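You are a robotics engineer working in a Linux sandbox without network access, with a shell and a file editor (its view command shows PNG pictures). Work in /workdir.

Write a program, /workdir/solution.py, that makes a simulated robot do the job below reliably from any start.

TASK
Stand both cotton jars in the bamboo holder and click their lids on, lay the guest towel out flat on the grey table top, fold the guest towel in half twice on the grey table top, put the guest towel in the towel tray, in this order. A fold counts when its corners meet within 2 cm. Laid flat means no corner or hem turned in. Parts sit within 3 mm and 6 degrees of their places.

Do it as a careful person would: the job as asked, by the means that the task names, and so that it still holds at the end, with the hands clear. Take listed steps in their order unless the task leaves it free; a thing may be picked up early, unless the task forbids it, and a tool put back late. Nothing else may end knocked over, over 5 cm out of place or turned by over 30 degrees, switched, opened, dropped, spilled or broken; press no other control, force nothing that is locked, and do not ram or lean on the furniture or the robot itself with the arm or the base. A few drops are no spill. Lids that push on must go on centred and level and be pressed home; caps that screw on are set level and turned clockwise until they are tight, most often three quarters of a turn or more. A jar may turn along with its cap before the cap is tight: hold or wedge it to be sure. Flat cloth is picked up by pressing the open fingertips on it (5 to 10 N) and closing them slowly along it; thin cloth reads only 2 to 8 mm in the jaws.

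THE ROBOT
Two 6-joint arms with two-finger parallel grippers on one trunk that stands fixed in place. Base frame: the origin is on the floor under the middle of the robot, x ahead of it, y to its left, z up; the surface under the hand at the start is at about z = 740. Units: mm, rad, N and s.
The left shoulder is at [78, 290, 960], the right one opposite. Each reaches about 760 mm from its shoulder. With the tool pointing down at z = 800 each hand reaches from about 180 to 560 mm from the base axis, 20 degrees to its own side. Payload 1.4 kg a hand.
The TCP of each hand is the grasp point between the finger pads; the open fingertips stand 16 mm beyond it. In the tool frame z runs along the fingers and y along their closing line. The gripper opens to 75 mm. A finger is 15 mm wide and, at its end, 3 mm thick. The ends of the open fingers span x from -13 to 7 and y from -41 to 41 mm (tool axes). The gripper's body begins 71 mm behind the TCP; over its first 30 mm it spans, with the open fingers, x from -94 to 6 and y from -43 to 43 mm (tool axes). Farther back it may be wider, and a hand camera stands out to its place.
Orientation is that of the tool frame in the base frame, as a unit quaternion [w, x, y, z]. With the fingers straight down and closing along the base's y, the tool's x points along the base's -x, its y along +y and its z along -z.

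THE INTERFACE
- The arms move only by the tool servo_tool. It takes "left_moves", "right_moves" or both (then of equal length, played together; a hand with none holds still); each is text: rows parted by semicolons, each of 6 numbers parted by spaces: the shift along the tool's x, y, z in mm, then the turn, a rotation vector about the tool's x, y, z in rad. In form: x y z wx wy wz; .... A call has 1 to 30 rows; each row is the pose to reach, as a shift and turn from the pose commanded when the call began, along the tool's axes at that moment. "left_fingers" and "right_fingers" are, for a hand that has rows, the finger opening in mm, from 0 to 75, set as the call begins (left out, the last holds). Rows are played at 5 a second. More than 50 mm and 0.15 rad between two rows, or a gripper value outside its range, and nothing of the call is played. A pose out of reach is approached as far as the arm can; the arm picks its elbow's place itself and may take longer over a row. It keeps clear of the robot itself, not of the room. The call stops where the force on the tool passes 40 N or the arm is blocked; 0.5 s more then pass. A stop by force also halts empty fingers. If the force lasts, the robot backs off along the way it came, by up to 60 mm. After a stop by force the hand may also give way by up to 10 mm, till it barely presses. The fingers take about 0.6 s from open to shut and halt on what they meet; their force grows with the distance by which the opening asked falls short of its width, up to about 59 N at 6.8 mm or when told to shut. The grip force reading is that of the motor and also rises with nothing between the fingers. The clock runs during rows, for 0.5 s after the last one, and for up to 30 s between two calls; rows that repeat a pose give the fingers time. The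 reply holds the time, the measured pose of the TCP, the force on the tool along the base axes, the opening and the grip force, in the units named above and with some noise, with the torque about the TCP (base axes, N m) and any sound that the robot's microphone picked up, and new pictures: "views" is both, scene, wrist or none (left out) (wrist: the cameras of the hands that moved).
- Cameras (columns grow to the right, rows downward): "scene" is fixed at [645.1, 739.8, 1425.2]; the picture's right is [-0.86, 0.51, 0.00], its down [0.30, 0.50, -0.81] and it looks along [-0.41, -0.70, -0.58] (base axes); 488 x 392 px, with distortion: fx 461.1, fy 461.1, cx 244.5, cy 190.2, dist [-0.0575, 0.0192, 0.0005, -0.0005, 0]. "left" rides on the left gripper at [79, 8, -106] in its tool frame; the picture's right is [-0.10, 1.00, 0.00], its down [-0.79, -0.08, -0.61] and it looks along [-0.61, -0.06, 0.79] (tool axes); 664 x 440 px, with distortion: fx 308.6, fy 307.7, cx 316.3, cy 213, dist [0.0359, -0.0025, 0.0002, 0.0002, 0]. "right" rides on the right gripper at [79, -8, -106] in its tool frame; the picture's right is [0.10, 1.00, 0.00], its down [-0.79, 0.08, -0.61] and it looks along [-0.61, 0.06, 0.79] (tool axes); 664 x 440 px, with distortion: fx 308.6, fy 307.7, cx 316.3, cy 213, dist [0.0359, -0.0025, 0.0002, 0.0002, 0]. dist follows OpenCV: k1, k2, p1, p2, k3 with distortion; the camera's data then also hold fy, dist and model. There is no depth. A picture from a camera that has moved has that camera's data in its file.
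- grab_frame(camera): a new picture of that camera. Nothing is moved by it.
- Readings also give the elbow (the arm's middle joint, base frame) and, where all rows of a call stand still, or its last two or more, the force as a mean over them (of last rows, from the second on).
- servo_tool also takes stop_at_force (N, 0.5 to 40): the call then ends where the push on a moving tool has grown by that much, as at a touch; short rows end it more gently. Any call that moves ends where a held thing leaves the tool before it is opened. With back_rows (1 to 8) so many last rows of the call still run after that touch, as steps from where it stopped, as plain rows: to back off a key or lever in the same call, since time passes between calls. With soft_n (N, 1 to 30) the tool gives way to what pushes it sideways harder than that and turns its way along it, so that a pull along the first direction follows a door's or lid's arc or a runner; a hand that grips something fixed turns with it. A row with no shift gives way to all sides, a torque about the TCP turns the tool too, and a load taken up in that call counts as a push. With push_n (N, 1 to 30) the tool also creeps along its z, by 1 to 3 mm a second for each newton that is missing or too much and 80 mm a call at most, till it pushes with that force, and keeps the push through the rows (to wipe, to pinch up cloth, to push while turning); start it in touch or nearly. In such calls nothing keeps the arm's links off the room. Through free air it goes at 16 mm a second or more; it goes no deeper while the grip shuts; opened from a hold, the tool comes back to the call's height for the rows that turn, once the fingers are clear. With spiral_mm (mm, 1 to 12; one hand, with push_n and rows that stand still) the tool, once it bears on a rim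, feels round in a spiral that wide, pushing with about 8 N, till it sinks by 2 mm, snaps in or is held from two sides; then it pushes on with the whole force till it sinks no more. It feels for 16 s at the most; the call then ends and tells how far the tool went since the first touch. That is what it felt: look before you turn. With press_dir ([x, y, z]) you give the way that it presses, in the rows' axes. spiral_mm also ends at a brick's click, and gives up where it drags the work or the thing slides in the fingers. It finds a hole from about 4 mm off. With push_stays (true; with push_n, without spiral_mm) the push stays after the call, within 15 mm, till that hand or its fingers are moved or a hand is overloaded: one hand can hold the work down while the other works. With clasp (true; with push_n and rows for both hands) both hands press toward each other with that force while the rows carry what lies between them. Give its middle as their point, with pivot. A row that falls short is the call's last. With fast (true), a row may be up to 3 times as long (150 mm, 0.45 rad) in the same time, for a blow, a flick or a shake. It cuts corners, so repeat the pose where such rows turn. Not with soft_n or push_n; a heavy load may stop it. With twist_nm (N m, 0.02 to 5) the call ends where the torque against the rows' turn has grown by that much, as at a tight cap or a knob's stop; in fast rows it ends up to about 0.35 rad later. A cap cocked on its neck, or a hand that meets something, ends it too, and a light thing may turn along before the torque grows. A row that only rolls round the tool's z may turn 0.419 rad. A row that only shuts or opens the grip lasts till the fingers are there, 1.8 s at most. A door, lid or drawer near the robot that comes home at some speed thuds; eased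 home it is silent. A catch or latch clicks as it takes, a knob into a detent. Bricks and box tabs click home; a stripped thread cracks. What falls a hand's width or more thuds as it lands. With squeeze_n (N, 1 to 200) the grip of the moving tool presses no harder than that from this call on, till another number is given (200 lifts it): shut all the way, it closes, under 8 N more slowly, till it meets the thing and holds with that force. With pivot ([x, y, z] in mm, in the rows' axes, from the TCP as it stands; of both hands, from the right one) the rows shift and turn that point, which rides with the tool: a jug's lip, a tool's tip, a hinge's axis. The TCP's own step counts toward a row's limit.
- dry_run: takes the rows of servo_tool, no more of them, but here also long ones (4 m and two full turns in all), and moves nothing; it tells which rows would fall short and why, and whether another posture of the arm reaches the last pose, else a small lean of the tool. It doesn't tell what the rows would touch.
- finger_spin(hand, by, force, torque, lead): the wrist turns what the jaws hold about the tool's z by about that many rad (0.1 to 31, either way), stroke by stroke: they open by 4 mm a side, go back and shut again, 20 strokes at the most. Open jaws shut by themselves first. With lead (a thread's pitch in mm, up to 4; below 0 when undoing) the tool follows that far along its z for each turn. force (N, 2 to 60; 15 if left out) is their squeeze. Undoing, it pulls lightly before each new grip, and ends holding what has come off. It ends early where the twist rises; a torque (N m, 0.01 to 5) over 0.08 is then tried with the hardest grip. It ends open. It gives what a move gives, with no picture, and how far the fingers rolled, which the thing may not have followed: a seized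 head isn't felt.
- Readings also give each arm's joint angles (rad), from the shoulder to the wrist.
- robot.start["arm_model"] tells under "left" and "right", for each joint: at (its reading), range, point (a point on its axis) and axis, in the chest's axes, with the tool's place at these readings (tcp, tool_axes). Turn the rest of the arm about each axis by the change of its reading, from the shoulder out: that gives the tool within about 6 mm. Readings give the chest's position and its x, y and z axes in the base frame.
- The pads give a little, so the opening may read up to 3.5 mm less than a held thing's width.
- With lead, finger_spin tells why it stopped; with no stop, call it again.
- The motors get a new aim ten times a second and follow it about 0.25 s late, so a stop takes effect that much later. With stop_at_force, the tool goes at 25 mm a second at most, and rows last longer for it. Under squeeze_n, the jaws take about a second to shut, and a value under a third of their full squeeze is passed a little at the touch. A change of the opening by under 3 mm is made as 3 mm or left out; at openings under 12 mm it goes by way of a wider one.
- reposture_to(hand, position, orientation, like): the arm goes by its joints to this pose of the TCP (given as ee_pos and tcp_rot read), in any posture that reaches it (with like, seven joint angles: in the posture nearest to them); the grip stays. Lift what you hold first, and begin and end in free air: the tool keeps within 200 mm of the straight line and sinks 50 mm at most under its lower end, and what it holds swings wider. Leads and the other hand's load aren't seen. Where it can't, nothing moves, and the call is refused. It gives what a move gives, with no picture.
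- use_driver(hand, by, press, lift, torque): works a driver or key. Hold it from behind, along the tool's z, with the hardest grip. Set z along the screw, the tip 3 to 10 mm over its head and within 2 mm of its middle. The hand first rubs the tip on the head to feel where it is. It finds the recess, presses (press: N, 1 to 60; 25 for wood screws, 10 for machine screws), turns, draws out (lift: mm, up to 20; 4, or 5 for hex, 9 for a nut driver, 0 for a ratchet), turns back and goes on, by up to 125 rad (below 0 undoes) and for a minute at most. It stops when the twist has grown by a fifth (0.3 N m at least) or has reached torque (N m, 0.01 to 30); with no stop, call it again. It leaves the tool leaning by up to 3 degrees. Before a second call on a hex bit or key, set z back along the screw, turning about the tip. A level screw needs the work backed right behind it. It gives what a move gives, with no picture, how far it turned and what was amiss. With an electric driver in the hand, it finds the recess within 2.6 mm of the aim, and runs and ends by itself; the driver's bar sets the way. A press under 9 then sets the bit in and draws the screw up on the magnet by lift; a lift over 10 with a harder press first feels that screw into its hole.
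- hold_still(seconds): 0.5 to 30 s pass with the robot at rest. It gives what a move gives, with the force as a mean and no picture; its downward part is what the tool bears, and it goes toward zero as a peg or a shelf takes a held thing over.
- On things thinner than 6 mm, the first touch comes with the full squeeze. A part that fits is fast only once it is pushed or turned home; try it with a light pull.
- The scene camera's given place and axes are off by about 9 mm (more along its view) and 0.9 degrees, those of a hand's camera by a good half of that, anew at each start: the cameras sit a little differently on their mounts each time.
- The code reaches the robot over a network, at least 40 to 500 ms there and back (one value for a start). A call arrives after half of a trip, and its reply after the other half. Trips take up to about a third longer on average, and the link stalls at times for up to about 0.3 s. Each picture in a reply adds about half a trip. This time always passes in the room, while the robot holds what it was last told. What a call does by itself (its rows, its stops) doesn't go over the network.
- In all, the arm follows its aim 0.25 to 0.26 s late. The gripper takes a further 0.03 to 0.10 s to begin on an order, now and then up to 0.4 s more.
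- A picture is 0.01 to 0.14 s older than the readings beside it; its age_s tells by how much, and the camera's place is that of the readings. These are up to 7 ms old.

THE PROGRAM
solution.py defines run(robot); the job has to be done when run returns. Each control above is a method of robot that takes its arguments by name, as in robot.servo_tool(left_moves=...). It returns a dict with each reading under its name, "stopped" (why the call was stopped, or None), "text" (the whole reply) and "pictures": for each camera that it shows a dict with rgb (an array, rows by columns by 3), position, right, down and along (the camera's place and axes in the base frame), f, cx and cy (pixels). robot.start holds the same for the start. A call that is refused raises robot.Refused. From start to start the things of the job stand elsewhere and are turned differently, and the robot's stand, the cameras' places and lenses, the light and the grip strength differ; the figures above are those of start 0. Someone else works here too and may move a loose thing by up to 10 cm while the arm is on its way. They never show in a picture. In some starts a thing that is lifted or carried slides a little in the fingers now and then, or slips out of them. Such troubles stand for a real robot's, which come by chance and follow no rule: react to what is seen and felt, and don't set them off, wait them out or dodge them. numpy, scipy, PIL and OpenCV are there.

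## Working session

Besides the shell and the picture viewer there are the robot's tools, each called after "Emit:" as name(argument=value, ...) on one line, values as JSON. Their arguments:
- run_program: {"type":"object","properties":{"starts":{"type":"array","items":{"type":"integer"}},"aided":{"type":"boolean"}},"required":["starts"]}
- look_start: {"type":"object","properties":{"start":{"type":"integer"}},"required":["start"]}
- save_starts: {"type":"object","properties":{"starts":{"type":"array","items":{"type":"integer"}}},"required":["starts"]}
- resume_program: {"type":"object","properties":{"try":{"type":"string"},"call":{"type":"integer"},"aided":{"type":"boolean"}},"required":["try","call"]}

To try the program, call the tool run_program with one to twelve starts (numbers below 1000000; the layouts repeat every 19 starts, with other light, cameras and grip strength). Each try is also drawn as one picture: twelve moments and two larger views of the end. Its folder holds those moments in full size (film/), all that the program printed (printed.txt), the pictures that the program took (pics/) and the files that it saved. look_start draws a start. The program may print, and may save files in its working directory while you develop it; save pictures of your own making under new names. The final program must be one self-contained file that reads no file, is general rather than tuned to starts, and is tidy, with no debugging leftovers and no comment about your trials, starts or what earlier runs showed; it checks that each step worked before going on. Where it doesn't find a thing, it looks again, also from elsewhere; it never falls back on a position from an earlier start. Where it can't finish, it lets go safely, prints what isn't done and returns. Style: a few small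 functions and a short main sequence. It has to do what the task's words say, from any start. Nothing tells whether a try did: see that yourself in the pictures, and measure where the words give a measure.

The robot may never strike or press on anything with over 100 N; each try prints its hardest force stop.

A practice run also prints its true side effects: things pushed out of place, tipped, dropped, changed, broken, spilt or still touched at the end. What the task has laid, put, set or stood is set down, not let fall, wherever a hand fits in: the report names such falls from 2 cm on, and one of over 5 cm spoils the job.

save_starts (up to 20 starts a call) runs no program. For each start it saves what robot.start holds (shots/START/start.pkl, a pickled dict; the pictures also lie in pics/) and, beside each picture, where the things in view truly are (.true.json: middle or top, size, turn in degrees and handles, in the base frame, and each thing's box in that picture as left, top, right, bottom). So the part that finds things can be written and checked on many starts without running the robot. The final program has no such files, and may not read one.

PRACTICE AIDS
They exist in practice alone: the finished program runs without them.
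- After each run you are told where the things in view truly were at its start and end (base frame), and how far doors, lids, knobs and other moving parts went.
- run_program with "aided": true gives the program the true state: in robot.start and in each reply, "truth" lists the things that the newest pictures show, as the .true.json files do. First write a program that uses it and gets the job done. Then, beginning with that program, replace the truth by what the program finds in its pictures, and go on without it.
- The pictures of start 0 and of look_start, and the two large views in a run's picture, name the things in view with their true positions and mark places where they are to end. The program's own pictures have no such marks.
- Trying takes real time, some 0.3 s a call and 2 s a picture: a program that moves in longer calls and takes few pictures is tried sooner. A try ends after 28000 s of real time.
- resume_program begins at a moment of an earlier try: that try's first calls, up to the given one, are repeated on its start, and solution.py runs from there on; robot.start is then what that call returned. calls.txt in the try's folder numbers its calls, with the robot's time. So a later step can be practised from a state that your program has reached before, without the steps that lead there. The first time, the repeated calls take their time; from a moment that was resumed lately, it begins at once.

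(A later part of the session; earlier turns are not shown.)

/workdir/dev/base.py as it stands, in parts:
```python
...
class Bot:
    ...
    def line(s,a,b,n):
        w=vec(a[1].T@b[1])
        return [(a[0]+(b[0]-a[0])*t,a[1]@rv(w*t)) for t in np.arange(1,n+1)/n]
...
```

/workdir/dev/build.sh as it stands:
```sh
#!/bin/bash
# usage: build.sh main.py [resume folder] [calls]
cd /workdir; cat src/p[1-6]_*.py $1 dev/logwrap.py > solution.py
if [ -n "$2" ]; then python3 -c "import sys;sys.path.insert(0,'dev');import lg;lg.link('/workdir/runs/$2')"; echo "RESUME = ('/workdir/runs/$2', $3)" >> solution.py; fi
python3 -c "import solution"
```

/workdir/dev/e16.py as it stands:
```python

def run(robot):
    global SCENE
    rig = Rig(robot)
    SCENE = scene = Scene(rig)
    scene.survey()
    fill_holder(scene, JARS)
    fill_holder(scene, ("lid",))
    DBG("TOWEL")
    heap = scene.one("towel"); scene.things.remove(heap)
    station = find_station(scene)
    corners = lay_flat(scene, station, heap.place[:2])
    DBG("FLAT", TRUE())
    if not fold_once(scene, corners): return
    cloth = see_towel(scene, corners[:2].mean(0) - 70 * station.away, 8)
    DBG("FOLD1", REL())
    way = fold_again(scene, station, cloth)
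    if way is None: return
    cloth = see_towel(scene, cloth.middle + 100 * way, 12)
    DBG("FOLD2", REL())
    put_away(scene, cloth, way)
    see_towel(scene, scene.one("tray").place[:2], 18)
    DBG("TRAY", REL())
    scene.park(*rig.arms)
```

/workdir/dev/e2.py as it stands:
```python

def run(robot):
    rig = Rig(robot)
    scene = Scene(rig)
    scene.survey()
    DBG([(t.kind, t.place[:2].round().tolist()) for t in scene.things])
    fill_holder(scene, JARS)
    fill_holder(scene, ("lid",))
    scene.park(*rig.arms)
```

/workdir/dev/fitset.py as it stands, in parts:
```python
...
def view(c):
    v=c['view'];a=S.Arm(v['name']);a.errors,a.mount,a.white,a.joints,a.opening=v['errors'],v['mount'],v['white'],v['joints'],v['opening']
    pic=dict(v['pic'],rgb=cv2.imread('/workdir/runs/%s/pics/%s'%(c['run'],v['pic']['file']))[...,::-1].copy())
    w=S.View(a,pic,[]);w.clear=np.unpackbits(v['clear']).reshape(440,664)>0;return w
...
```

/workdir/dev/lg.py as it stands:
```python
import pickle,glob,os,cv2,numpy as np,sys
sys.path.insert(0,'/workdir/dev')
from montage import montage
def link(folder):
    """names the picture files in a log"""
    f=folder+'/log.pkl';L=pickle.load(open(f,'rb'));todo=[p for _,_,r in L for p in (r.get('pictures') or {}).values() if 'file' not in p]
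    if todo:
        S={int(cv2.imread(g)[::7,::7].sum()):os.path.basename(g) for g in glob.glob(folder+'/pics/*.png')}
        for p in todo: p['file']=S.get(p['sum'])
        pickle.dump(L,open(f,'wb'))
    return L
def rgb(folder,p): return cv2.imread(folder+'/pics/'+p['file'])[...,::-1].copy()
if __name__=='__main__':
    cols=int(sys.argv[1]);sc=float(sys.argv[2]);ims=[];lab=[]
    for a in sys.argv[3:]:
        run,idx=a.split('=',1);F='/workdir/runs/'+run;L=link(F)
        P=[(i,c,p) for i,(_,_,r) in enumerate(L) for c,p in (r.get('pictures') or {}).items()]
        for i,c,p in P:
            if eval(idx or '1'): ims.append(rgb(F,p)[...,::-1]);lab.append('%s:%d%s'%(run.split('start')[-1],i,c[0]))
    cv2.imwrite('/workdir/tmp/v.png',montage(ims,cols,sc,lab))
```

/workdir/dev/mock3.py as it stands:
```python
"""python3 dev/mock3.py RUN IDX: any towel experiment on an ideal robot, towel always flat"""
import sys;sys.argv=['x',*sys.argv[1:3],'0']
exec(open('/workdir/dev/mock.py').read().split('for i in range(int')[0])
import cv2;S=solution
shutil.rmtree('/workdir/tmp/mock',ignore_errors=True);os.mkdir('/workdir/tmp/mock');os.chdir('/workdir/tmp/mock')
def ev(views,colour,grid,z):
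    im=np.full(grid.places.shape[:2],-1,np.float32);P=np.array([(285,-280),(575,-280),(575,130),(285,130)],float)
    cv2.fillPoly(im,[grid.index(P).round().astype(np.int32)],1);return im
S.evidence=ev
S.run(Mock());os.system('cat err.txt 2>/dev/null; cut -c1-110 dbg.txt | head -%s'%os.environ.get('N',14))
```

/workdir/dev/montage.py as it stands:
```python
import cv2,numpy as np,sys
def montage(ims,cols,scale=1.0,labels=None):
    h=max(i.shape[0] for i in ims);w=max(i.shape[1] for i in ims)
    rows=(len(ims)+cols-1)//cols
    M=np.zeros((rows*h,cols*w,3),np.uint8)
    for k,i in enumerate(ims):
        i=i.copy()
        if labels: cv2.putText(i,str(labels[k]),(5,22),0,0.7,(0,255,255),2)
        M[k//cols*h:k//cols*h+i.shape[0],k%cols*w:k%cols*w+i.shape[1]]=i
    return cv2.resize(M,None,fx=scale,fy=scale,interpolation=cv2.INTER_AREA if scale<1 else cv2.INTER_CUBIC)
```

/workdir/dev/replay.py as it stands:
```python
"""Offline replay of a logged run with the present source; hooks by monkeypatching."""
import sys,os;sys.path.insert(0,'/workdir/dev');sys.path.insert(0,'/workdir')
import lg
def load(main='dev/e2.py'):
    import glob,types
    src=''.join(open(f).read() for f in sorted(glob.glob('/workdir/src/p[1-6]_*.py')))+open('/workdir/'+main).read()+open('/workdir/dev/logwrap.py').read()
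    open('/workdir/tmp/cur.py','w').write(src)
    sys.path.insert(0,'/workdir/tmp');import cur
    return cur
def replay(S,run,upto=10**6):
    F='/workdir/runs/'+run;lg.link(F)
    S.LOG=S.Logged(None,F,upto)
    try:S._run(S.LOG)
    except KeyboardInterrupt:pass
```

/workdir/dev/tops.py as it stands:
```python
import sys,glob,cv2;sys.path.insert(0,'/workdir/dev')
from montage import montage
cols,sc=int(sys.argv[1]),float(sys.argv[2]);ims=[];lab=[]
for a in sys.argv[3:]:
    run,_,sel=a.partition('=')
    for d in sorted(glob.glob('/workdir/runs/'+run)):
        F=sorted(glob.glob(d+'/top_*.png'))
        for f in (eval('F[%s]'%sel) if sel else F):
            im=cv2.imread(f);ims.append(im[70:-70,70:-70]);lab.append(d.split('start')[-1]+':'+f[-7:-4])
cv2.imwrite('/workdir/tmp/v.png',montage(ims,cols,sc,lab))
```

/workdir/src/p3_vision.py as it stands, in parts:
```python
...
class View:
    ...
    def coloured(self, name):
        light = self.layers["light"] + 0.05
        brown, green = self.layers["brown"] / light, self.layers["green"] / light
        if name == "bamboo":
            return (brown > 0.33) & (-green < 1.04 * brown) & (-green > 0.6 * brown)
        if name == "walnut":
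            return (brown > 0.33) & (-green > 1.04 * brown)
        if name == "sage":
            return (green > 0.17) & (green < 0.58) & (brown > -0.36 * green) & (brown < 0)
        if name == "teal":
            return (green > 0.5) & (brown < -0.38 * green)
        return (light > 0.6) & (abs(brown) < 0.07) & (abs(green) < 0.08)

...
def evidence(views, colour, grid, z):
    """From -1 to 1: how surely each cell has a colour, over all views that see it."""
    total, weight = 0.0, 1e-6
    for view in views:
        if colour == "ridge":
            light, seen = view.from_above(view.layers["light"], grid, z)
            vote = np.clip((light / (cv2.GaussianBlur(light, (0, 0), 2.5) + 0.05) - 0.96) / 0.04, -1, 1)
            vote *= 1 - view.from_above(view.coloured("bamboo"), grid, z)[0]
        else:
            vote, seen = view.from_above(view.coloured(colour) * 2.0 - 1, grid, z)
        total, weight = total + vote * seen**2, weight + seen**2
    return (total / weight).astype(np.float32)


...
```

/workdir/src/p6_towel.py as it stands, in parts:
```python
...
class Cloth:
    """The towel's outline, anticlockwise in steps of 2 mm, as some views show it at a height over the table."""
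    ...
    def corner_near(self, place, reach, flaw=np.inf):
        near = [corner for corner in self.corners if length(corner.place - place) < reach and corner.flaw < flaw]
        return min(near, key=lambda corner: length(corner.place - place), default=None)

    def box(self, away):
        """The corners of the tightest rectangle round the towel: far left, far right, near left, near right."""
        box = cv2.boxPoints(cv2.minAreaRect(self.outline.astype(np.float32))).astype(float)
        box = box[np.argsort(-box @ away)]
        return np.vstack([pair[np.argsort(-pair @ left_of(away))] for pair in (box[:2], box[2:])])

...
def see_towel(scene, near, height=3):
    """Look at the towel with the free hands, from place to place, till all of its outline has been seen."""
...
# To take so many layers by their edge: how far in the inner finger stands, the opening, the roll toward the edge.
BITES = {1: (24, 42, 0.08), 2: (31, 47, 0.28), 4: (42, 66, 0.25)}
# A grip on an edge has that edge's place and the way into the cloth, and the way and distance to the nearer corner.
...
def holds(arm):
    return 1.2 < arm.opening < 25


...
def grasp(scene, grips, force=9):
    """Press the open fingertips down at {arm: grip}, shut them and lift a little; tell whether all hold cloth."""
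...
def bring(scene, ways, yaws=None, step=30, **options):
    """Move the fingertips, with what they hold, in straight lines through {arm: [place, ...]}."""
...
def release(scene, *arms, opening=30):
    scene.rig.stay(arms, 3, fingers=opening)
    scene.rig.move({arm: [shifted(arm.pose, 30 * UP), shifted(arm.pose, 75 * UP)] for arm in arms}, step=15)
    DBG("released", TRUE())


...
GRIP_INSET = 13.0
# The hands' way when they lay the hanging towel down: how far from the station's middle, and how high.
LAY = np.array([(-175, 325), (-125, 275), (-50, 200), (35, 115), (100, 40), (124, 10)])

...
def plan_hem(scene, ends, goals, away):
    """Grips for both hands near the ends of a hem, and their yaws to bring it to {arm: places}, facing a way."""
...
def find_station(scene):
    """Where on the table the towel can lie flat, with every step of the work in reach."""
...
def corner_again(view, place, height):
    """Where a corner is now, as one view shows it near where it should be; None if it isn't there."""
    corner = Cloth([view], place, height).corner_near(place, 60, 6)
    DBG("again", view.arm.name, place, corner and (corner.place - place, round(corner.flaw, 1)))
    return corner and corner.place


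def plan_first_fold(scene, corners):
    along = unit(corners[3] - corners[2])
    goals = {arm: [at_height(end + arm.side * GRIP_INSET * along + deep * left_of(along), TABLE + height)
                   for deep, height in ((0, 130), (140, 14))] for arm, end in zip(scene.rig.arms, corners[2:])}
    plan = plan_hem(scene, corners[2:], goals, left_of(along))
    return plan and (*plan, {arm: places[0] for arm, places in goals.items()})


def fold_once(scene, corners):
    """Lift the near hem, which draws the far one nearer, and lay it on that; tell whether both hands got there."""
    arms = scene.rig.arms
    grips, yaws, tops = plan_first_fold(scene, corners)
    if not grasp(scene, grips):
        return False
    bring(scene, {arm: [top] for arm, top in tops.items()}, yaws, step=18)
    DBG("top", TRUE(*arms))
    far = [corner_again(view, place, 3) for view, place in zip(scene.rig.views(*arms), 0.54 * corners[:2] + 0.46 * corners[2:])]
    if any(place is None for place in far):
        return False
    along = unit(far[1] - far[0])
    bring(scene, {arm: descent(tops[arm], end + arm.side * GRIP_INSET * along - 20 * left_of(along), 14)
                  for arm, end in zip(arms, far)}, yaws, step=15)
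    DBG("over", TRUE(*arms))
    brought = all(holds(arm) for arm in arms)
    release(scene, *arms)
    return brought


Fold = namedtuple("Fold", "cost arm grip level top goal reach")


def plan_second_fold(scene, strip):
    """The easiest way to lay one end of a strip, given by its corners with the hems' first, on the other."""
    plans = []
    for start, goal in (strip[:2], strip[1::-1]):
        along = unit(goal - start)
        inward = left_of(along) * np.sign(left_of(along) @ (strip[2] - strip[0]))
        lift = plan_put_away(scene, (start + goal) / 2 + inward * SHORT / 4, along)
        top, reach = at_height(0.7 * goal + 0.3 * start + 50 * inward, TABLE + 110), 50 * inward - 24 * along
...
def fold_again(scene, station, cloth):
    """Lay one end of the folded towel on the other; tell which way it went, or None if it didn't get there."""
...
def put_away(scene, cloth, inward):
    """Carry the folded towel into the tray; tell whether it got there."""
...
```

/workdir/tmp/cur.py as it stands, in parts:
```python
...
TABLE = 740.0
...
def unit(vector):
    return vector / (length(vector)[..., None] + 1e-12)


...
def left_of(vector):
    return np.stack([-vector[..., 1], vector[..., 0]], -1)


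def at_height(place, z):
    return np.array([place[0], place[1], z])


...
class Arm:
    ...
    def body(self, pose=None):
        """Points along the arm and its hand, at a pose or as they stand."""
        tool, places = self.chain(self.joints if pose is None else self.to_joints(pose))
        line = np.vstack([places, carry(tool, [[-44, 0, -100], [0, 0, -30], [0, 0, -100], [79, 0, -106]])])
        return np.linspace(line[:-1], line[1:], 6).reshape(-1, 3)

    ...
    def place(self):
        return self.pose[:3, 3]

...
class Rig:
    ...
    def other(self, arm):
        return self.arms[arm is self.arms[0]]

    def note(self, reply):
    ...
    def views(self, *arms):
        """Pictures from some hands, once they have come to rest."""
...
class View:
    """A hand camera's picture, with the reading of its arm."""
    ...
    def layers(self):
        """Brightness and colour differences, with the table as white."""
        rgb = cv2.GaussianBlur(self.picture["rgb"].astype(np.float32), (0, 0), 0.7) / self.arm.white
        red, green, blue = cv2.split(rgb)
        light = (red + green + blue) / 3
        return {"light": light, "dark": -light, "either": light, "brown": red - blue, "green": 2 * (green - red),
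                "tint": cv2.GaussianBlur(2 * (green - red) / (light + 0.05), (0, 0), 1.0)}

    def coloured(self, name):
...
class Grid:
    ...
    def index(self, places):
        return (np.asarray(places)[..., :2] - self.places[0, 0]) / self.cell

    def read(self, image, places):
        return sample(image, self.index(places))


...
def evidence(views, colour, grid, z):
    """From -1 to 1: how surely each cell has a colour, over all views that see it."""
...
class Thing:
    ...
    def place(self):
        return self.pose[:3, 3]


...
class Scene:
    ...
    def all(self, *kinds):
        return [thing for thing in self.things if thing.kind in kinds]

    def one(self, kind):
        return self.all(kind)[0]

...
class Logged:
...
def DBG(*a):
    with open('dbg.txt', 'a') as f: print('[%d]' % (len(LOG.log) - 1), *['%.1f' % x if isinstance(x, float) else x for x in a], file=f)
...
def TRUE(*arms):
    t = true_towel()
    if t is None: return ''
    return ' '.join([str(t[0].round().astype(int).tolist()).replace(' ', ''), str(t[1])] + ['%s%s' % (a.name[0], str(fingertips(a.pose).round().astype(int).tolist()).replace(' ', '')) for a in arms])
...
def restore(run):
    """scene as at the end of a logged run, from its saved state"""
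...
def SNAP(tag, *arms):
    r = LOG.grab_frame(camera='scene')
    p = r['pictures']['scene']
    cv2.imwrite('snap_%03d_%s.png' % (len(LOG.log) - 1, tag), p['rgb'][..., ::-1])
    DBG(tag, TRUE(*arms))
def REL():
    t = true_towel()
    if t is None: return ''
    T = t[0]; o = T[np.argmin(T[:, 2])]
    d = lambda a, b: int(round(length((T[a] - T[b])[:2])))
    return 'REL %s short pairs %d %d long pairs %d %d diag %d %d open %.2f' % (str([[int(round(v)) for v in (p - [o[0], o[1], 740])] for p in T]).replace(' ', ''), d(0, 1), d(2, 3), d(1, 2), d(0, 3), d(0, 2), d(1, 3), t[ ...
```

```bash
cd /workdir; grep  "aim\|pressed\|lifted" runs/037_start14/dbg.txt | cut -c1-150 | sed 's/tilt 5 //g' | awk '/lifted/{print $1,$2,$3,$4,$5,$6,$7,$8;next}{print}' ; grep -n "d=\|bite" dev/e14.py | head; cat runs/035_start9/dbg.txt | cut -c1-150 | head -30
```

```text
[7] aim left [ 3. -0.] corner [274.  139.7]
[7] aim right [9. 2.] corner [ 276.5 -275.6]
[9] pressed [-2.2 -1.2  2. ] fz 10.2 [-0.6  0.8  3.6] fz 7.6 [[274,141,747],[565,136,745],[568,-274,749],[274,-276,743]] 1.0
[11] lifted left op 2.5 right op 2.5
[27] aim left [ 4.9 -1.7] corner [300.8 142.7]
[27] aim right [ 2.9 -0.1] corner [ 282.  -271.7]
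[29] pressed [1.4 1.3 1.9] fz 6.3 [ 0.  -1.8  3.1] fz 13.3 [[591,128,743],[302,146,743],[280,-272,743],[576,-280,750]] 1.0
[31] lifted left op 2.5 right op 3.6
[47] aim left [ 3.4 -0.2] corner [277.  119.2]
[47] aim right [12.9  0.5] corner [ 305.1 -286. ]
[49] pressed [-0.8  1.9  1.7] fz 9.2 [-0.7 -2.9  3.6] fz 10.8 [[277,121,743],[573,135,746],[590,-278,750],[303,-294,743]] 1.0
[51] lifted left op 3.6 right op 2.5
[64] aim left [-10.2  -1.6] corner [302.2 139.4]
[64] aim right [ 7.3 -2.4] corner [ 279.2 -264.3]
[66] pressed [0.6 0.6 1.9] fz 8.9 [ 0.6 -0.5  3.4] fz 12.7 [[588,141,743],[309,148,743],[280,-265,743],[575,-271,749]] 1.0
[68] lifted left op 3.1 right op 3.6
[79] aim left [11.1 -2.9] corner [312.6 138.4]
[79] aim right [11.5  0.1] corner [ 323.2 -264.8]
[81] pressed [-0.2  1.3  1.9] fz 9.3 [-1.1 -1.4  3.8] fz 12.3 [[332,140,741],[570,140,756],[582,-269,750],[342,-276,743]] 0.91
[83] lifted left op 4.6 right op 3.8
[96] aim left [-0.4 -0.3] corner [338. 135.]
[96] aim right [11.  -0.8] corner [ 334.4 -277.5]
[98] pressed [-1.2  0.9  1.9] fz 9.5 [-1.1 -2.5  3.3] fz 8.8 [[629,124,745],[338,138,743],[334,-278,743],[620,-278,753]] 0.99
[100] lifted left op 2.5 right op 3.4
[114] aim left [ 1.6 -4.3] corner [271.9 119. ]
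[114] aim right [-17.1   7. ] corner [ 313.  -293.9]
[116] pressed [-1.3 -1.3  1.9] fz 13.0 [-0.9 -2.3  3.1] fz 13.1 [[274,120,743],[567,135,750],[590,-273,752],[320,-274,741]] 0.99
[118] lifted left op 2.5 right op 2.9
[134] aim left [-0.9  0. ] corner [272.  129.9]
[134] aim right [2.6 0.6] corner [ 282.7 -283.9]
[136] pressed [-1.4 -1.1  1.7] fz 13.5 [-0.2 -1.1  3.3] fz 15.4 [[568,132,744],[273,133,743],[282,-284,743],[573,-267,754]] 0.99
[138] lifted left op 2.5 right op 2.5
107:    V = variant([dict(x=45, d=60, op=75, roll=0.15, short=55, h=30, top=120, sq=12),
108:                 dict(x=20, d=42, op=58, roll=0.2, short=40, h=30, top=120, sq=12),
109:                 dict(x=45, d=28, op=44, roll=0.28, short=28, h=30, top=120, sq=12)])
[0] variant [(14, 32, 0.08, 9), (19, 37, 0.08, 9), (24, 42, 0.08, 9), (29, 47, 0.08, 9), (19, 37, 0.25, 9), (24, 42, 0.25, 9), (29, 47, 0.25, 9), (24,
[4] pressed [0.3 0.1 2.1] fz 7.0 [-0.5  1.3  2.7] fz 6.8 [[575,-258,743],[286,-242,743],[283,170,742],[576,159,745]] 0.97
[5] closed tilt 5 [11.9  2.   2.4] fz 15.0 op 2.3 tilt 5 [9.7 0.2 2.6] fz 18.5 op 2.0 [[575,-258,743],[291,-243,744],[289,172,741],[574,159,745]] 0.96
[6] lifted [2.0, 0.0] [[575,-255,745],[281,-241,749],[287,168,757],[571,160,745]] 0.96 l[291,158,763] r[293,-230,763]
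[7] RESULT (14, 32, 0.08, 9) op 2.0 rel [-2.8 11.5 -6.1] op 0.0 rel [-23.6  -1.3 -59.9]
[10] open [[568,-248,745],[275,-231,749],[274,171,743],[562,166,745]] 0.97 l[281,158,751] r[287,-231,751]
[11] released [[568,-248,745],[275,-231,749],[274,171,743],[562,166,745]] 0.97
[16] pressed [-0.4  0.3  2. ] fz 7.8 [ 0.3 -0.5  2.3] fz 8.9 [[568,-248,745],[276,-232,747],[274,171,743],[562,166,745]] 0.97
[17] closed tilt 5 [13.3  1.6  2.9] fz 8.4 op 2.3 tilt 5 [12.3 -1.1  3.3] fz 16.8 op 5.8 [[568,-248,745],[284,-230,754],[288,173,742],[562,166,745]] 0
[18] lifted [2.3, 2.6] [[564,-251,746],[285,-229,773],[288,171,761],[562,166,745]] 0.97 l[287,160,763] r[288,-218,763]
[19] RESULT (19, 37, 0.08, 9) op 2.3 rel [ 0.3  9.7 -2.4] op 2.6 rel [-1.9 -8.7 10.3]
[22] open [[557,-250,746],[266,-236,754],[267,173,751],[556,167,745]] 1.0 l[277,159,750] r[279,-219,750]
[23] released [[557,-250,746],[266,-236,754],[265,173,745],[556,167,745]] 1.0
[28] pressed [ 0.1 -0.3  1.6] fz 12.4 [-0.7 -0.3  2. ] fz 14.0 [[557,-250,746],[267,-236,754],[265,172,744],[556,167,745]] 1.0
[29] closed tilt 5 [15.6  1.5  1.7] fz 14.3 op 2.9 tilt 5 [17.5 -2.   2.2] fz 17.3 op 2.6 [[554,-251,746],[283,-236,760],[282,175,758],[556,167,745]] 
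[30] lifted [2.6, 2.6] [[554,-251,746],[281,-233,780],[283,173,778],[556,167,745]] 0.97 l[283,161,764] r[284,-223,764]
[31] RESULT (24, 42, 0.08, 9) op 2.6 rel [-0.2 11.9 14.7] op 2.6 rel [-2.  -9.7 16.8]
[34] open [[548,-250,746],[262,-236,761],[263,171,761],[551,166,745]] 0.99 l[274,161,751] r[275,-223,750]
[35] released [[548,-250,746],[256,-238,754],[256,172,748],[551,166,745]] 1.0
[40] pressed [-1.1 -1.3  1.8] fz 8.1 [-1.3 -0.8  1.5] fz 18.4 [[548,-250,746],[257,-237,754],[256,173,747],[551,166,745]] 1.0
[41] closed tilt 5 [17.4  1.6  1.8] fz 15.0 op 5.8 tilt 5 [19.6 -3.3  1.9] fz 16.8 op 4.1 [[538,-253,746],[277,-232,766],[277,173,743],[548,165,745]] 
[42] lifted [2.6, 2.6] [[534,-255,746],[277,-229,786],[280,172,763],[549,163,745]] 0.94 l[279,161,763] r[280,-225,764]
[43] RESULT (29, 47, 0.08, 9) op 2.6 rel [ 0.3 10.7  0.2] op 2.6 rel [-2.2 -1.5 22.5]
[46] open [[528,-256,746],[256,-231,771],[258,170,754],[545,162,745]] 0.98 l[270,161,750] r[271,-225,750]
[47] released [[528,-256,746],[238,-236,752],[254,171,745],[545,162,745]] 1.0
```

```bash
cd /workdir; python3 - <<'E'
p='src/p6_towel.py';s=open(p).read()
s=s.replace("LAY = np.array([(-175, 325), (-125, 275), (-50, 200), (35, 115), (100, 40), (124, 10)])","LAY = np.array([(-215, 312), (-185, 278), (-70, 226), (20, 156), (90, 60), (124, 10)])")
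s=s.replace("BITES = {1: (24, 42, 0.08)","BITES = {1: (21, 39, 0.08)")
a=s.index("def plan_first_fold");b=s.index('Fold = namedtuple')
s=s[:a]+'''def plan_first_fold(scene, corners):
    along = unit(corners[3] - corners[2])
    goals = {arm: [at_height(end + arm.side * GRIP_INSET * along + deep * left_of(along), TABLE + height)
                   for deep, height in ((0, 165), (185, 14))] for arm, end in zip(scene.rig.arms, corners[2:])}
    plan = plan_hem(scene, corners[2:], goals, left_of(along))
    return plan and (*plan, {arm: places[0] for arm, places in goals.items()})


def fold_once(scene, corners):
    """Lift the near hem, which draws the far one nearer, and lay it on that; tell whether both hands got there."""
    arms = scene.rig.arms
    grips, yaws, tops = plan_first_fold(scene, corners)
    if not grasp(scene, grips):
        return False
    bring(scene, {arm: [top] for arm, top in tops.items()}, yaws, step=18)
    far = corners[:2] + 0.35 * (corners[2:] - corners[:2])
    for stage in FIRST_FOLD:
        DBG("stage", TRUE(*arms))
        far = [corner_again(view, place, 3) for view, place in zip(scene.rig.views(*arms), far)]
        if any(place is None for place in far):
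            return False
        along = unit(far[1] - far[0])
        bring(scene, {arm: [at_height(end + (arm.side * GRIP_INSET + SHIFT) * along - (short + in_jaws(arm)) * left_of(along), TABLE + height)
                            for short, height in stage] for arm, end in zip(arms, far)}, yaws, step=15)
    DBG("over", TRUE(*arms))
    brought = all(holds(arm) for arm in arms)
    release(scene, *arms)
    return brought


def in_jaws(arm):
    """How much of a hem lies beyond the fingertips; it is more when they hold it doubled."""
    return 8 if arm.opening < 3 else 28


FIRST_FOLD = [[(115, 140), (60, 95), (32, 60)], [(10, 30), (0, 14)]]
SHIFT = 0
'''+s[b:]
open(p,'w').write(s)
E
cat > dev/e18.py <<'E'

def run(robot):
    rig, scene = restore('036_start14')
    station = find_station(scene)
    cloth = see_towel(scene, station.middle)
    corners = np.array([cloth.corner_near(place, 30, 9).place for place in cloth.box(station.away)])
    if not fold_once(scene, corners): return
    cloth = see_towel(scene, corners[:2].mean(0) - 170 * station.away, 8)
    DBG("FOLD1", REL()); SNAP('f1')
    way = fold_again(scene, station, cloth)
    if way is None: return
    cloth = see_towel(scene, cloth.middle + 100 * way, 12)
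    DBG("FOLD2", REL()); SNAP('f2')
    put_away(scene, cloth, way)
    see_towel(scene, scene.one("tray").place[:2], 18)
    DBG("TRAY", REL()); SNAP('tr')
E
dev/build.sh dev/e18.py; python3 dev/mock3.py 036_start14 163 | tail -8
```

```text
[4] aim left [ 1. -2.] corner [284. 129.]
[4] aim right [-1. -0.] corner [ 286. -281.]
[6] pressed [-3.9  1.  -2.8] fz 1.2 [-4.3  1.3 -2.3] fz -1.5 [[274,141,748],[565,136,745],[568,-274,749],[275,
[8] lifted left tilt 5 op 4.5 right tilt 5 op 4.5 [[274,141,748],[565,136,745],[568,-274,749],[275,-276,743]] 
[9] stage [[274,141,748],[565,136,745],[568,-274,749],[275,-276,743]] 1.0 l[286,117,905] r[286,-267,905]
[10] again left [473.2 130. ] None
[10] again right [ 473.2 -280. ] None
calls 11 clock 401.2 real 3
```

Emit:
resume_program(try="036_start14", call=163, aided=true)

```text
start 14: the program ran to its end; ended at 436 s after 16 calls; force stops 0; side effects: gt towel is still touched; picture: runs/038_start14/film.png
truly, at the start (base frame, mm): bamboo holder middle [449.0, 291.0, 750.0], turned 106.0 degrees; cotton bud jar middle [249.0, 228.0, 775.0], turned -94.0 degrees; cotton pad jar middle [694.0, 150.0, 775.0], turned 37.0 degrees; bamboo lid middle [290.0, 355.0, 754.0], turned 132.0 degrees; bamboo lid middle [275.0, 103.0, 754.0], turned 80.0 degrees; guest towel middle [484.0, -90.0, 759.0], its own corners [[427.0, -85.0, 743.0], [477.0, -197.0, 743.0], [632.0, -8.0, 743.0], [369.0, -44.0, 761.0]], 32% lying open; tray top [388.0, -475.0, 746.0], turned -90.0 degrees; towel tray middle [388.0, -475.0, 752.0], turned -90.0 degrees
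truly, at the end (base frame, mm): bamboo holder middle [449.0, 291.0, 750.0], turned 107.0 degrees; cotton bud jar middle [461.0, 250.0, 783.0], turned -80.0 degrees; cotton pad jar middle [436.0, 333.0, 783.0], turned 56.0 degrees; bamboo lid middle [461.0, 250.0, 826.0], turned 110.0 degrees; bamboo lid middle [436.0, 333.0, 826.0], turned 129.0 degrees; guest towel middle [356.0, -72.0, 792.0], its own corners [[287.0, 139.0, 904.0], [481.0, 133.0, 745.0], [481.0, -276.0, 748.0], [285.0, -281.0, 906.0]], 67% lying open; grey table top top [538.0, -100.0, 740.0], turned -90.0 degrees; tray top [388.0, -475.0, 746.0], turned -90.0 degrees; towel tray middle [388.0, -475.0, 752.0], turned -90.0 degrees
calls 17 clock 435.9 real 58
```

```bash
cd /workdir; cat runs/038_start14/dbg.txt | cut -c1-190; cat runs/038_start14/err.txt
```

```text
[0] station 17.4 [430. -70.] 0.0
[8] seen 4 views [[274,141,748],[565,136,745],[568,-274,749],[275,-276,743]] 1.0
[10] aim left [ 1.1 -0.1] corner [272.5 138.9]
[10] aim right [7.  0.1] corner [ 277.2 -276.4]
[12] pressed [-0.8 -0.6  2.2] fz 9.2 [ 0.  -0.7  3.8] fz 8.7 [[274,141,747],[565,136,745],[568,-274,749],[274,-276,743]] 1.0
[14] lifted left tilt 5 op 2.5 right tilt 5 op 2.5 [[289,142,763],[566,136,745],[568,-275,749],[291,-275,763]] 0.98 l[288,127,762] r[293,-262,762]
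[15] stage [[278,142,904],[472,136,745],[474,-273,748],[278,-278,906]] 0.67 l[275,126,902] r[278,-268,904]
[16] again left [465.  133.9] None
[16] again right [ 469.7 -279.8] Nonecat: runs/038_start14/err.txt: No such file or directory
```

```bash
cd /workdir; python3 dev/lg.py 2 1 '038_start14=i in (10,16)'
```

```text
(no output)
```

View /workdir/tmp/v.png

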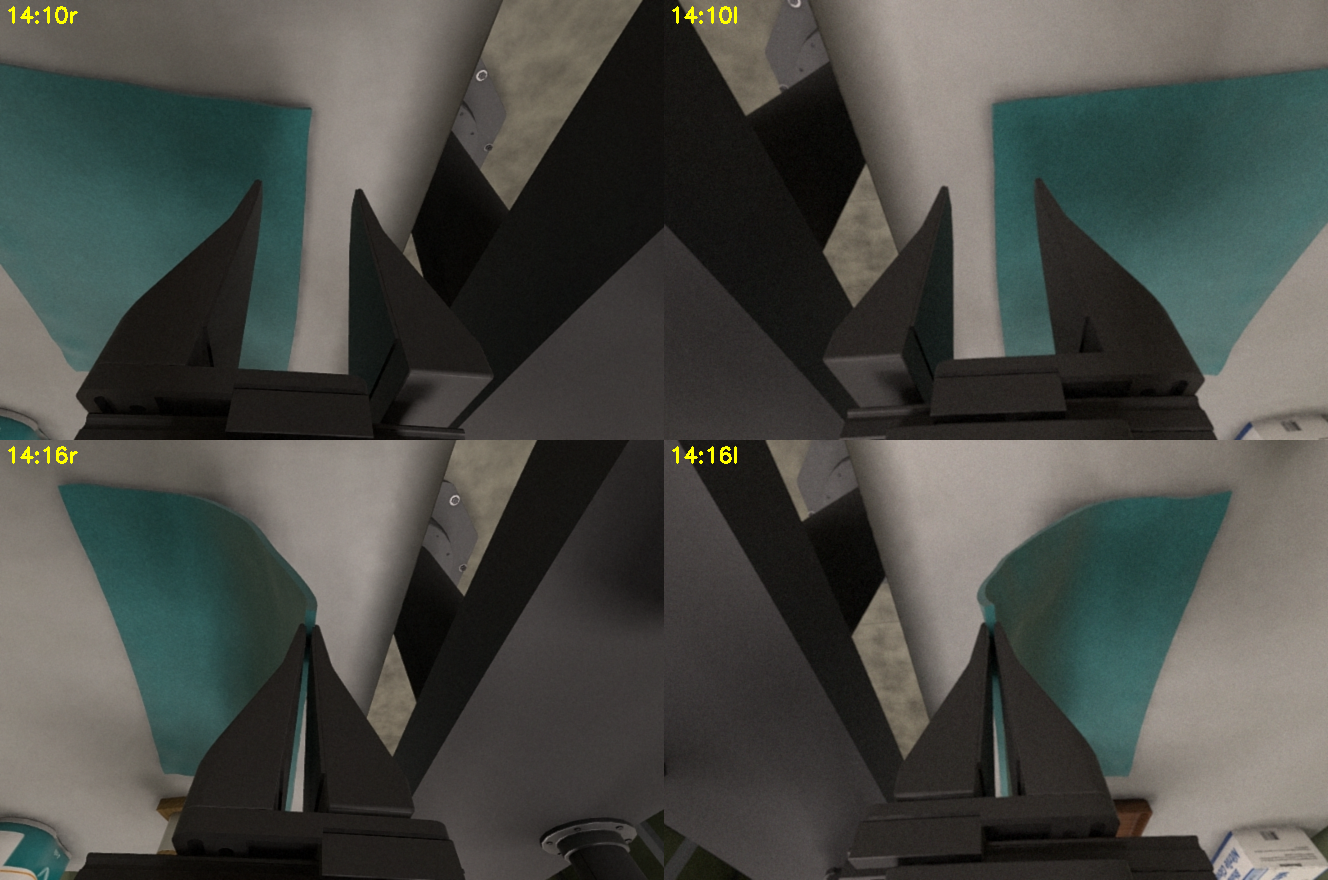

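```bash
cd /workdir; cat > dev/vw.py <<'E'
"""views of a logged run, with the calibration saved at its end"""
import sys,os,pickle;sys.path.insert(0,'/workdir/dev')
import replay,lg,numpy as np,cv2
from montage import montage
S=replay.load('dev/e16.py')
np.set_printoptions(precision=1,suppress=True,linewidth=200)
def load(run,idx=None):
    F='/workdir/runs/'+run;L=lg.link(F);S.LOG=S.Logged(None,F,0);rig,sc=S.restore(run);views=[];seen=dict(S.SEEN)
    for i,(_,_,r) in enumerate(L):
        for t in r.get('truth') or []: seen[t['name']]=t
        if r.get('pictures') and 'left_ee_pos' in r and (idx is None or i in idx):
            rig.note(r)
            for a in rig.arms:
                p=r['pictures'].get(a.name)
                if p and p.get('file'): v=S.View(a,dict(p,rgb=lg.rgb(F,p)),rig.other(a).body());v.i=i;v.truth=dict(seen);views.append(v)
    return sc,views
E
cat > tmp/r5.py <<'E'
import sys;sys.path.insert(0,'/workdir/dev')
from vw import *
sc,views=load('038_start14',[16]);ims=[]
for v,p in zip(views,([465,134],[470,-280])):
    c=S.Cloth([v],np.array(p,float),3);print([(round(k.flaw,1),k.place) for k in c.corners],c.hidden.mean())
    votes=S.evidence([v],'teal',c.grid,743);ims.append(cv2.cvtColor(((votes+1)*127).astype(np.uint8),8))
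    ims.append(cv2.cvtColor((v.coloured('teal')*200+v.clear*50).astype(np.uint8),8)[:,100:581][:481])
ims=[cv2.resize(i,(481,481)) for i in ims]
cv2.imwrite('tmp/v.png',montage(ims,4,.8))
E
python3 tmp/r5.py
```

```text
[] 0.3546712802768166
[(np.float64(4.0), array([ 357.4, -276.3]))] 0.381139489194499
```

View /workdir/tmp/v.png

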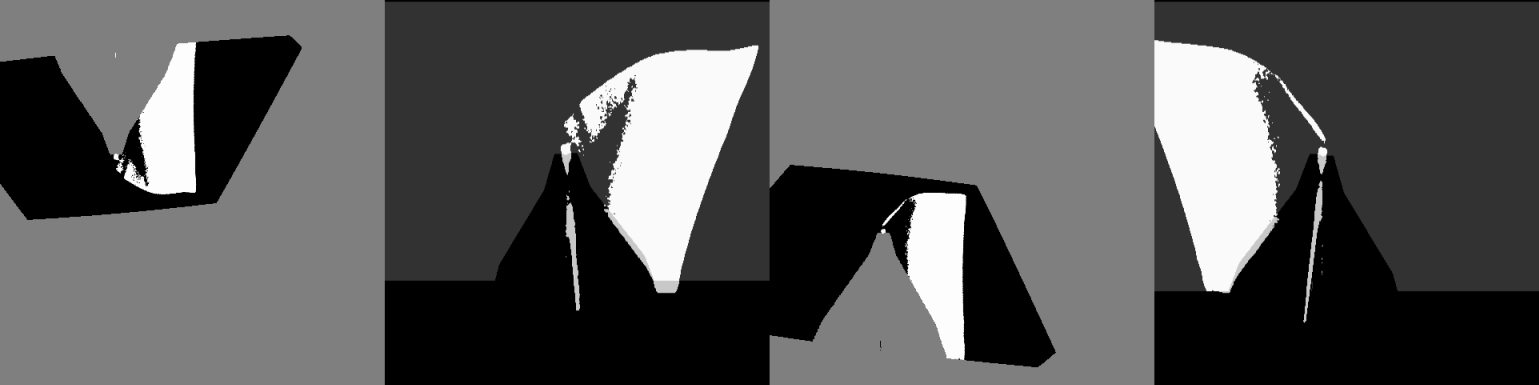

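```bash
cd /workdir; cat > tmp/r6.py <<'E'
import sys;sys.path.insert(0,'/workdir/dev')
from vw import *
np.set_printoptions(precision=2)
sc,views=load('038_start14',[16])
v=views[1];l=v.layers['light']+.05
for p in [(280,130),(260,120),(240,100),(220,150),(150,100),(290,150)]:print(p,l[p[::-1]].round(2),(v.layers['green']/l)[p[::-1]].round(2),(v.layers['brown']/l)[p[::-1]].round(2))
H=np.zeros((300,300))
for run in ('036_start5','036_start6','036_start10','036_start1','036_start17','036_start7'):
    sc,views=load(run,range(100,200,1))
    for v in views:
        l=v.layers['light']+.05;g=(v.layers['green']/l)[v.clear];b=(v.layers['brown']/l)[v.clear]
        H+=np.histogram2d(b,g,300,[[-1.2,.6],[-.3,1.8]])[0]
im=cv2.applyColorMap((np.log1p(H)/np.log1p(H.max())*255).astype(np.uint8),cv2.COLORMAP_JET);im=cv2.resize(im,None,fx=2,fy=2)
px=lambda g,b:(int((g+.3)/2.1*600),int((b+1.2)/1.8*600))
for g in (0,.5,1,1.5):cv2.line(im,px(g,-1.2),px(g,.6),(255,255,255),1)
for b in (0,-.5):cv2.line(im,px(-.3,b),px(1.8,b),(255,255,255),1)
cv2.line(im,px(0,0),px(1.8,-.38*1.8),(0,0,0),1)
cv2.imwrite('tmp/v.png',im)
E
python3 tmp/r6.py
```

```text
(280, 130) 0.45 0.39 -0.12
(260, 120) 0.43 0.46 -0.14
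(240, 100) 0.43 0.57 -0.18
(220, 150) 0.49 0.96 -0.47
(150, 100) 0.47 1.09 -0.53
(290, 150) 0.47 0.42 -0.12
```

View /workdir/tmp/v.png

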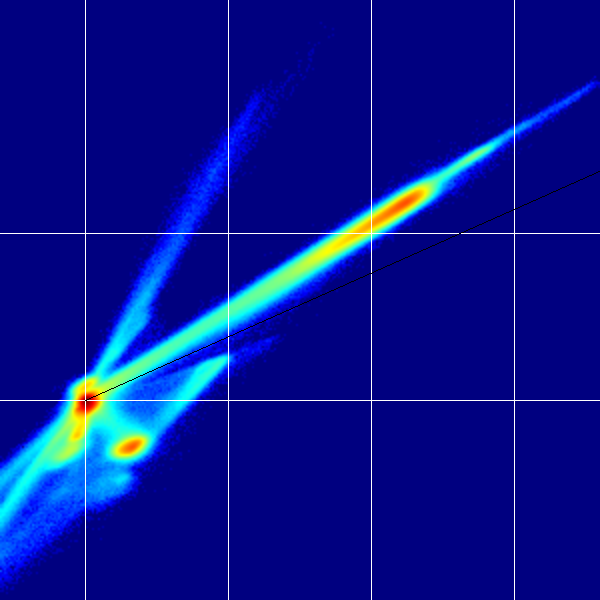

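```bash
cd /workdir; python3 - <<'E'
p='src/p3_vision.py';s=open(p).read()
s=s.replace("view.coloured(colour) * 2.0 - 1, grid, z)","np.where(view.coloured(colour), 1, -0.99), grid, z)")
s=s.replace("return (green > 0.5) & (brown < -0.38 * green)","return (green > 0.5) & (brown < -0.38 * green) & (brown > -0.9 * green)")
s=s.replace('"""From -1 to 1: how surely each cell has a colour, over all views that see it."""','"""From -1 to 1: how surely each cell has a colour, over all views that see it; 0 where none does."""')
open(p,'w').write(s)
E
dev/build.sh dev/e18.py
```

```text
(no output)
```

Emit:
resume_program(try="036_start14", call=163, aided=true)

```text
start 14: the program ran to its end; ended at 512 s after 49 calls; force stops 0; side effects: none; picture: runs/039_start14/film.png
truly, at the start (base frame, mm): bamboo holder middle [449.0, 291.0, 750.0], turned 106.0 degrees; cotton bud jar middle [249.0, 228.0, 775.0], turned -94.0 degrees; cotton pad jar middle [694.0, 150.0, 775.0], turned 37.0 degrees; bamboo lid middle [290.0, 355.0, 754.0], turned 132.0 degrees; bamboo lid middle [275.0, 103.0, 754.0], turned 80.0 degrees; guest towel middle [484.0, -90.0, 759.0], its own corners [[427.0, -85.0, 743.0], [477.0, -197.0, 743.0], [632.0, -8.0, 743.0], [369.0, -44.0, 761.0]], 32% lying open; tray top [388.0, -475.0, 746.0], turned -90.0 degrees; towel tray middle [388.0, -475.0, 752.0], turned -90.0 degrees
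truly, at the end (base frame, mm): bamboo holder middle [449.0, 291.0, 750.0], turned 107.0 degrees; cotton bud jar middle [461.0, 250.0, 783.0], turned -80.0 degrees; cotton pad jar middle [436.0, 333.0, 783.0], turned 56.0 degrees; bamboo lid middle [461.0, 250.0, 826.0], turned 110.0 degrees; bamboo lid middle [436.0, 333.0, 826.0], turned 129.0 degrees; guest towel middle [372.0, -462.0, 767.0], its own corners [[417.0, -546.0, 755.0], [411.0, -538.0, 749.0], [390.0, -545.0, 766.0], [442.0, -529.0, 752.0]], 21% lying open; grey table top top [538.0, -100.0, 740.0], turned -90.0 degrees; tray top [388.0, -475.0, 746.0], turned -90.0 degrees; towel tray middle [388.0, -475.0, 752.0], turned -90.0 degrees
calls 50 clock None real 205
```

```bash
cd /workdir; cat runs/039_start14/dbg.txt | cut -c1-190; cat runs/039_start14/err.txt; python3 dev/tops.py 4 1 039_start14
```

```text
[0] station 17.4 [430. -70.] 0.0
[2] seen 2 views [[274,141,748],[565,136,745],[568,-274,749],[275,-276,743]] 1.0
[4] aim left [ 3.1 -0.1] corner [274.  138.3]
[4] aim right [7.2 1.4] corner [ 278.1 -277.3]
[6] pressed [-2.1 -0.5  2.2] fz 5.3 [-0.5 -0.1  4.2] fz 2.8 [[274,141,747],[565,136,745],[568,-274,749],[274,-276,743]] 1.0
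[8] lifted left tilt 5 op 2.5 right tilt 5 op 2.5 [[290,142,764],[563,139,745],[568,-275,749],[292,-277,765]] 0.98 l[289,126,763] r[293,-264,764]
[9] stage [[281,141,905],[472,134,745],[474,-274,748],[278,-281,905]] 0.67 l[278,125,903] r[278,-271,904]
[10] again left [465.7 133.5] (array([ 9. , -3.6]), np.float64(1.8))
[10] again right [ 470.1 -280.3] (array([9.7, 3.6]), np.float64(2.2))
[11] stage [[434,134,803],[472,134,745],[474,-274,748],[437,-274,804]] 0.51 l[433,119,801] r[438,-263,802]
[12] again left [474.7 129.9] (array([-2. ,  0.5]), np.float64(1.2))
[12] again right [ 479.8 -276.7] (array([-5.2, -1. ]), np.float64(2.0))
[13] over [[464,134,758],[471,133,743],[478,-275,742],[464,-276,759]] 0.5 l[463,119,756] r[464,-265,756]
[15] released [[480,132,756],[474,133,743],[477,-275,745],[476,-274,759]] 0.51
[17] seen 2 views [[480,132,756],[474,133,743],[477,-275,745],[476,-274,759]] 0.51
[17] FOLD1 REL [[6,-1,16],[0,0,3],[2,-408,5],[1,-407,19]] short pairs 6 1 long pairs 408 406 diag 407 407 open 0.51
[18] f1 [[480,132,756],[474,133,743],[477,-275,745],[476,-274,759]] 0.51
[18] strip [[484.0, 149.0], [481.0, -287.0], [324.0, 150.0], [322.0, -286.0]] share 0.51
[21] aim right [-15.3   9.9] corner [ 496.7 -277.2]
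[23] pressed [-1.8 -1.3  2.7] fz 14.4 [[480,132,756],[474,133,743],[477,-275,745],[476,-274,759]] 0.51
[25] lifted right tilt 34 op 4.2 [[480,124,753],[474,125,743],[465,-267,755],[465,-258,782]] 0.49 r[444,-252,762]
[26] top [[480,124,753],[474,125,743],[454,10,856],[454,20,872]] 0.29 r[430,20,848]
[27] again right [483.5 149. ] (array([  0.6, -23.9]), np.float64(0.9))
[28] over 4.2 [[480,125,753],[474,126,743],[456,91,775],[455,98,789]] 0.26 r[431,98,764]
[30] released [[481,123,749],[475,124,743],[460,108,769],[462,135,753]] 0.26
[32] seen 2 views [[481,123,749],[475,124,743],[460,108,769],[462,135,753]] 0.26
[32] FOLD2 REL [[6,-1,9],[0,0,3],[-15,-16,29],[-13,11,13]] short pairs 6 27 long pairs 22 22 diag 26 17 open 0.26
[33] f2 [[481,123,749],[475,124,743],[460,108,769],[462,135,753]] 0.26
[33] packet [[323.0, 129.0], [479.0, 134.0], [331.0, -85.0], [486.0, -79.0]] share 0.26
[36] aim right [-8.7 -0.2] corner [487.3 -79.5]
[38] pressed [-1.7 -0.2 -0.3] fz 13.9 [[481,123,749],[475,124,743],[460,108,769],[462,135,753]] 0.26
[40] lifted right tilt 14 op 12.4 [[481,127,749],[474,128,743],[461,111,766],[464,136,754]] 0.25 r[413,-45,760]
[41] hanging 12.4 [[512,75,851],[503,68,835],[525,98,910],[507,93,849]] 0.1 r[400,119,1006]
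[44] down 9.9 [[395,-545,755],[389,-538,749],[367,-544,763],[419,-529,752]] 0.18 r[320,-471,763]
[46] released [[411,-543,755],[405,-535,749],[384,-542,766],[435,-526,752]] 0.21
[48] seen 2 views [[411,-543,755],[405,-535,749],[384,-542,766],[435,-526,752]] 0.21
[48] TRAY REL [[6,-8,15],[0,0,9],[-21,-7,26],[31,9,12]] short pairs 10 54 long pairs 22 30 diag 27 32 open 0.21
[49] tr [[411,-543,755],[405,-535,749],[384,-542,766],[435,-526,752]] 0.21cat: runs/039_start14/err.txt: No such file or directory
```

View /workdir/tmp/v.png

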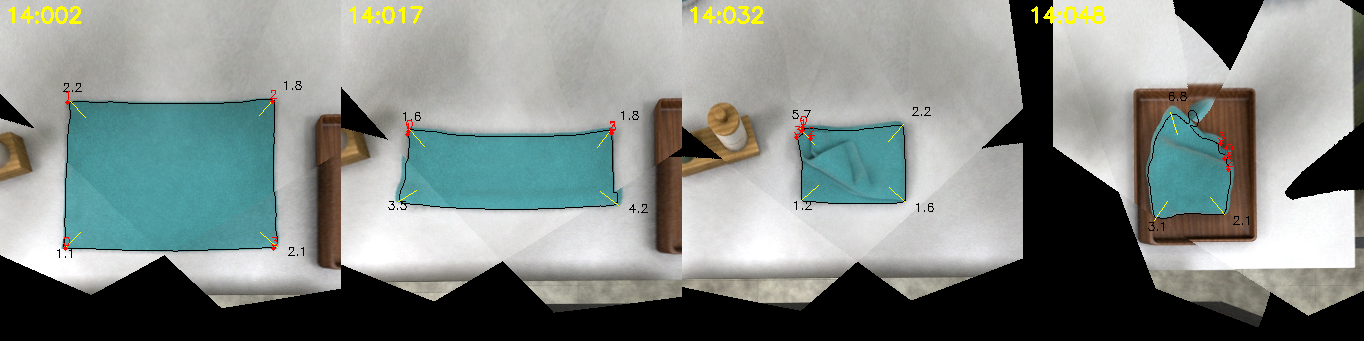

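```bash
cd /workdir; python3 dev/lg.py 3 0.75 '039_start14=i in (18,21,27,33,36,49)'; sed -n 60,112p dev/e13.py
```

```text
    T = true_towel()[0]; o = T[np.argmin(T[:, 2])]
    return 'REL ' + str([[int(round(v)) for v in (p - [o[0], o[1], 740])] for p in T]).replace(' ', '')

def carry_over(scene, poses, G, H, profile, tilt, axis, snaps=True):
    arms = list(poses)
    for s, h in profile:
        tilted = {arm: frame(rotation=turn(axis * tilt * min(1, s / 0.75))) @ p for arm, p in poses.items()}
        slide(scene, tilted, {arm: [at_height(G[arm] + (H[arm] - G[arm]) * s, TABLE + h)] for arm in arms})
        if snaps and s > 0.9: SNAP('%s' % s, *arms)

def let_fall(scene, arms, opening=28):
    scene.rig.stay(arms, 3, fingers=opening); DBG('open', TRUE(*arms))
    scene.rig.move({arm: [shifted(arm.pose, 30 * UP), shifted(arm.pose, 70 * UP)] for arm in arms}, step=15)
    SNAP('released')

def fold1(scene, C, V):
    left, right = arms = scene.rig.arms
    u = unit(C[3] - C[2]); n = left_of(u)
    G = {left: C[2] + V['e'] * u + V['d'] * n, right: C[3] - V['e'] * u + V['d'] * n}
    H = {left: C[0] + (V['e'] - V['lead']) * u - V['short'] * n, right: C[1] - (V['e'] + V['lead']) * u - V['short'] * n}
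    poses = {arm: edge_pose(scene, arm, G[arm], n, V['op'], V['roll'], 1) for arm in arms}
    if not plough(scene, poses, n, V['op']):
        release(scene, *arms); raise Failed('no pinch')
    carry_over(scene, poses, G, H, ((0.25, 60), (0.5, 85), (0.75, 68), (0.93, V['h'] + 18), (1, V['h'])), 0.1, at_height(u, 0))
    let_fall(scene, arms)

def fold2(scene, cloth, V):
    left, right = scene.rig.arms
    box = cv2.boxPoints(cv2.minAreaRect(cloth.outline.astype(np.float32)))
    box = box[np.argsort(box[:, 1])]; box = np.vstack([h[np.argsort(-h[:, 0])] for h in (box[:2], box[2:])]); DBG(box.round().tolist())
    u = unit(box[2] - box[0]); n = -left_of(u)
    scene.park(left)
    g, h = box[0] - n * V['x'] + (V['d'] + 3) * u, box[2] - n * V['x'] - (V['short'] + 3) * u
    poses = {right: edge_pose(scene, right, g, u, V['op'], V['roll'], 2)}
    if not plough(scene, poses, u, V['op'], V.get('f', 9)):
        release(scene, right); raise Failed('no pinch')
    cv2.imwrite('held.png', scene.rig.views(right)[0].picture['rgb'][..., ::-1])
    carry_over(scene, poses, {right: g}, {right: h}, ((0.25, 0.7 * V['top']), (0.5, V['top']), (0.75, 0.8 * V['top']), (0.93, V['h'] + 25), (1, V['h'])), 0.45, -at_height(u, 0))
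    let_fall(scene, [right], 34)
    DBG(rel())

def run(robot):
    rig, scene = restore('024_start9')
    station = Station(np.array([430.0, -50]), toward(0))
    arms = rig.arms; left, right = arms
    C = np.array([[574.8, 148.7], [580.0, -259.7], [281.4, 170.1], [293.6, -237.1]])
    u = unit(C[0] - C[3]); lack = (504 - length(C[0] - C[3]) + 4) / 2
    stroke(scene, {left: (C[0] - 30 * u, C[0] - (30 - lack) * u), right: (C[3] + 30 * u, C[3] + (30 - lack) * u)})
    cloth = see_towel(scene, station.middle, arms)
    C = corners_true(cloth, station); DBG(C.round(1).tolist(), length(C[0] - C[3]), length(C[1] - C[2]))
    fold1(scene, C, dict(e=10, d=36, op=54, roll=0.08, short=36, lead=0, h=20))
    cloth = see_towel(scene, station.middle + [70, 0], arms)
    fold2(scene, cloth, dict(x=72, d=48, op=66, roll=0.12, short=40, h=30, top=120))
```

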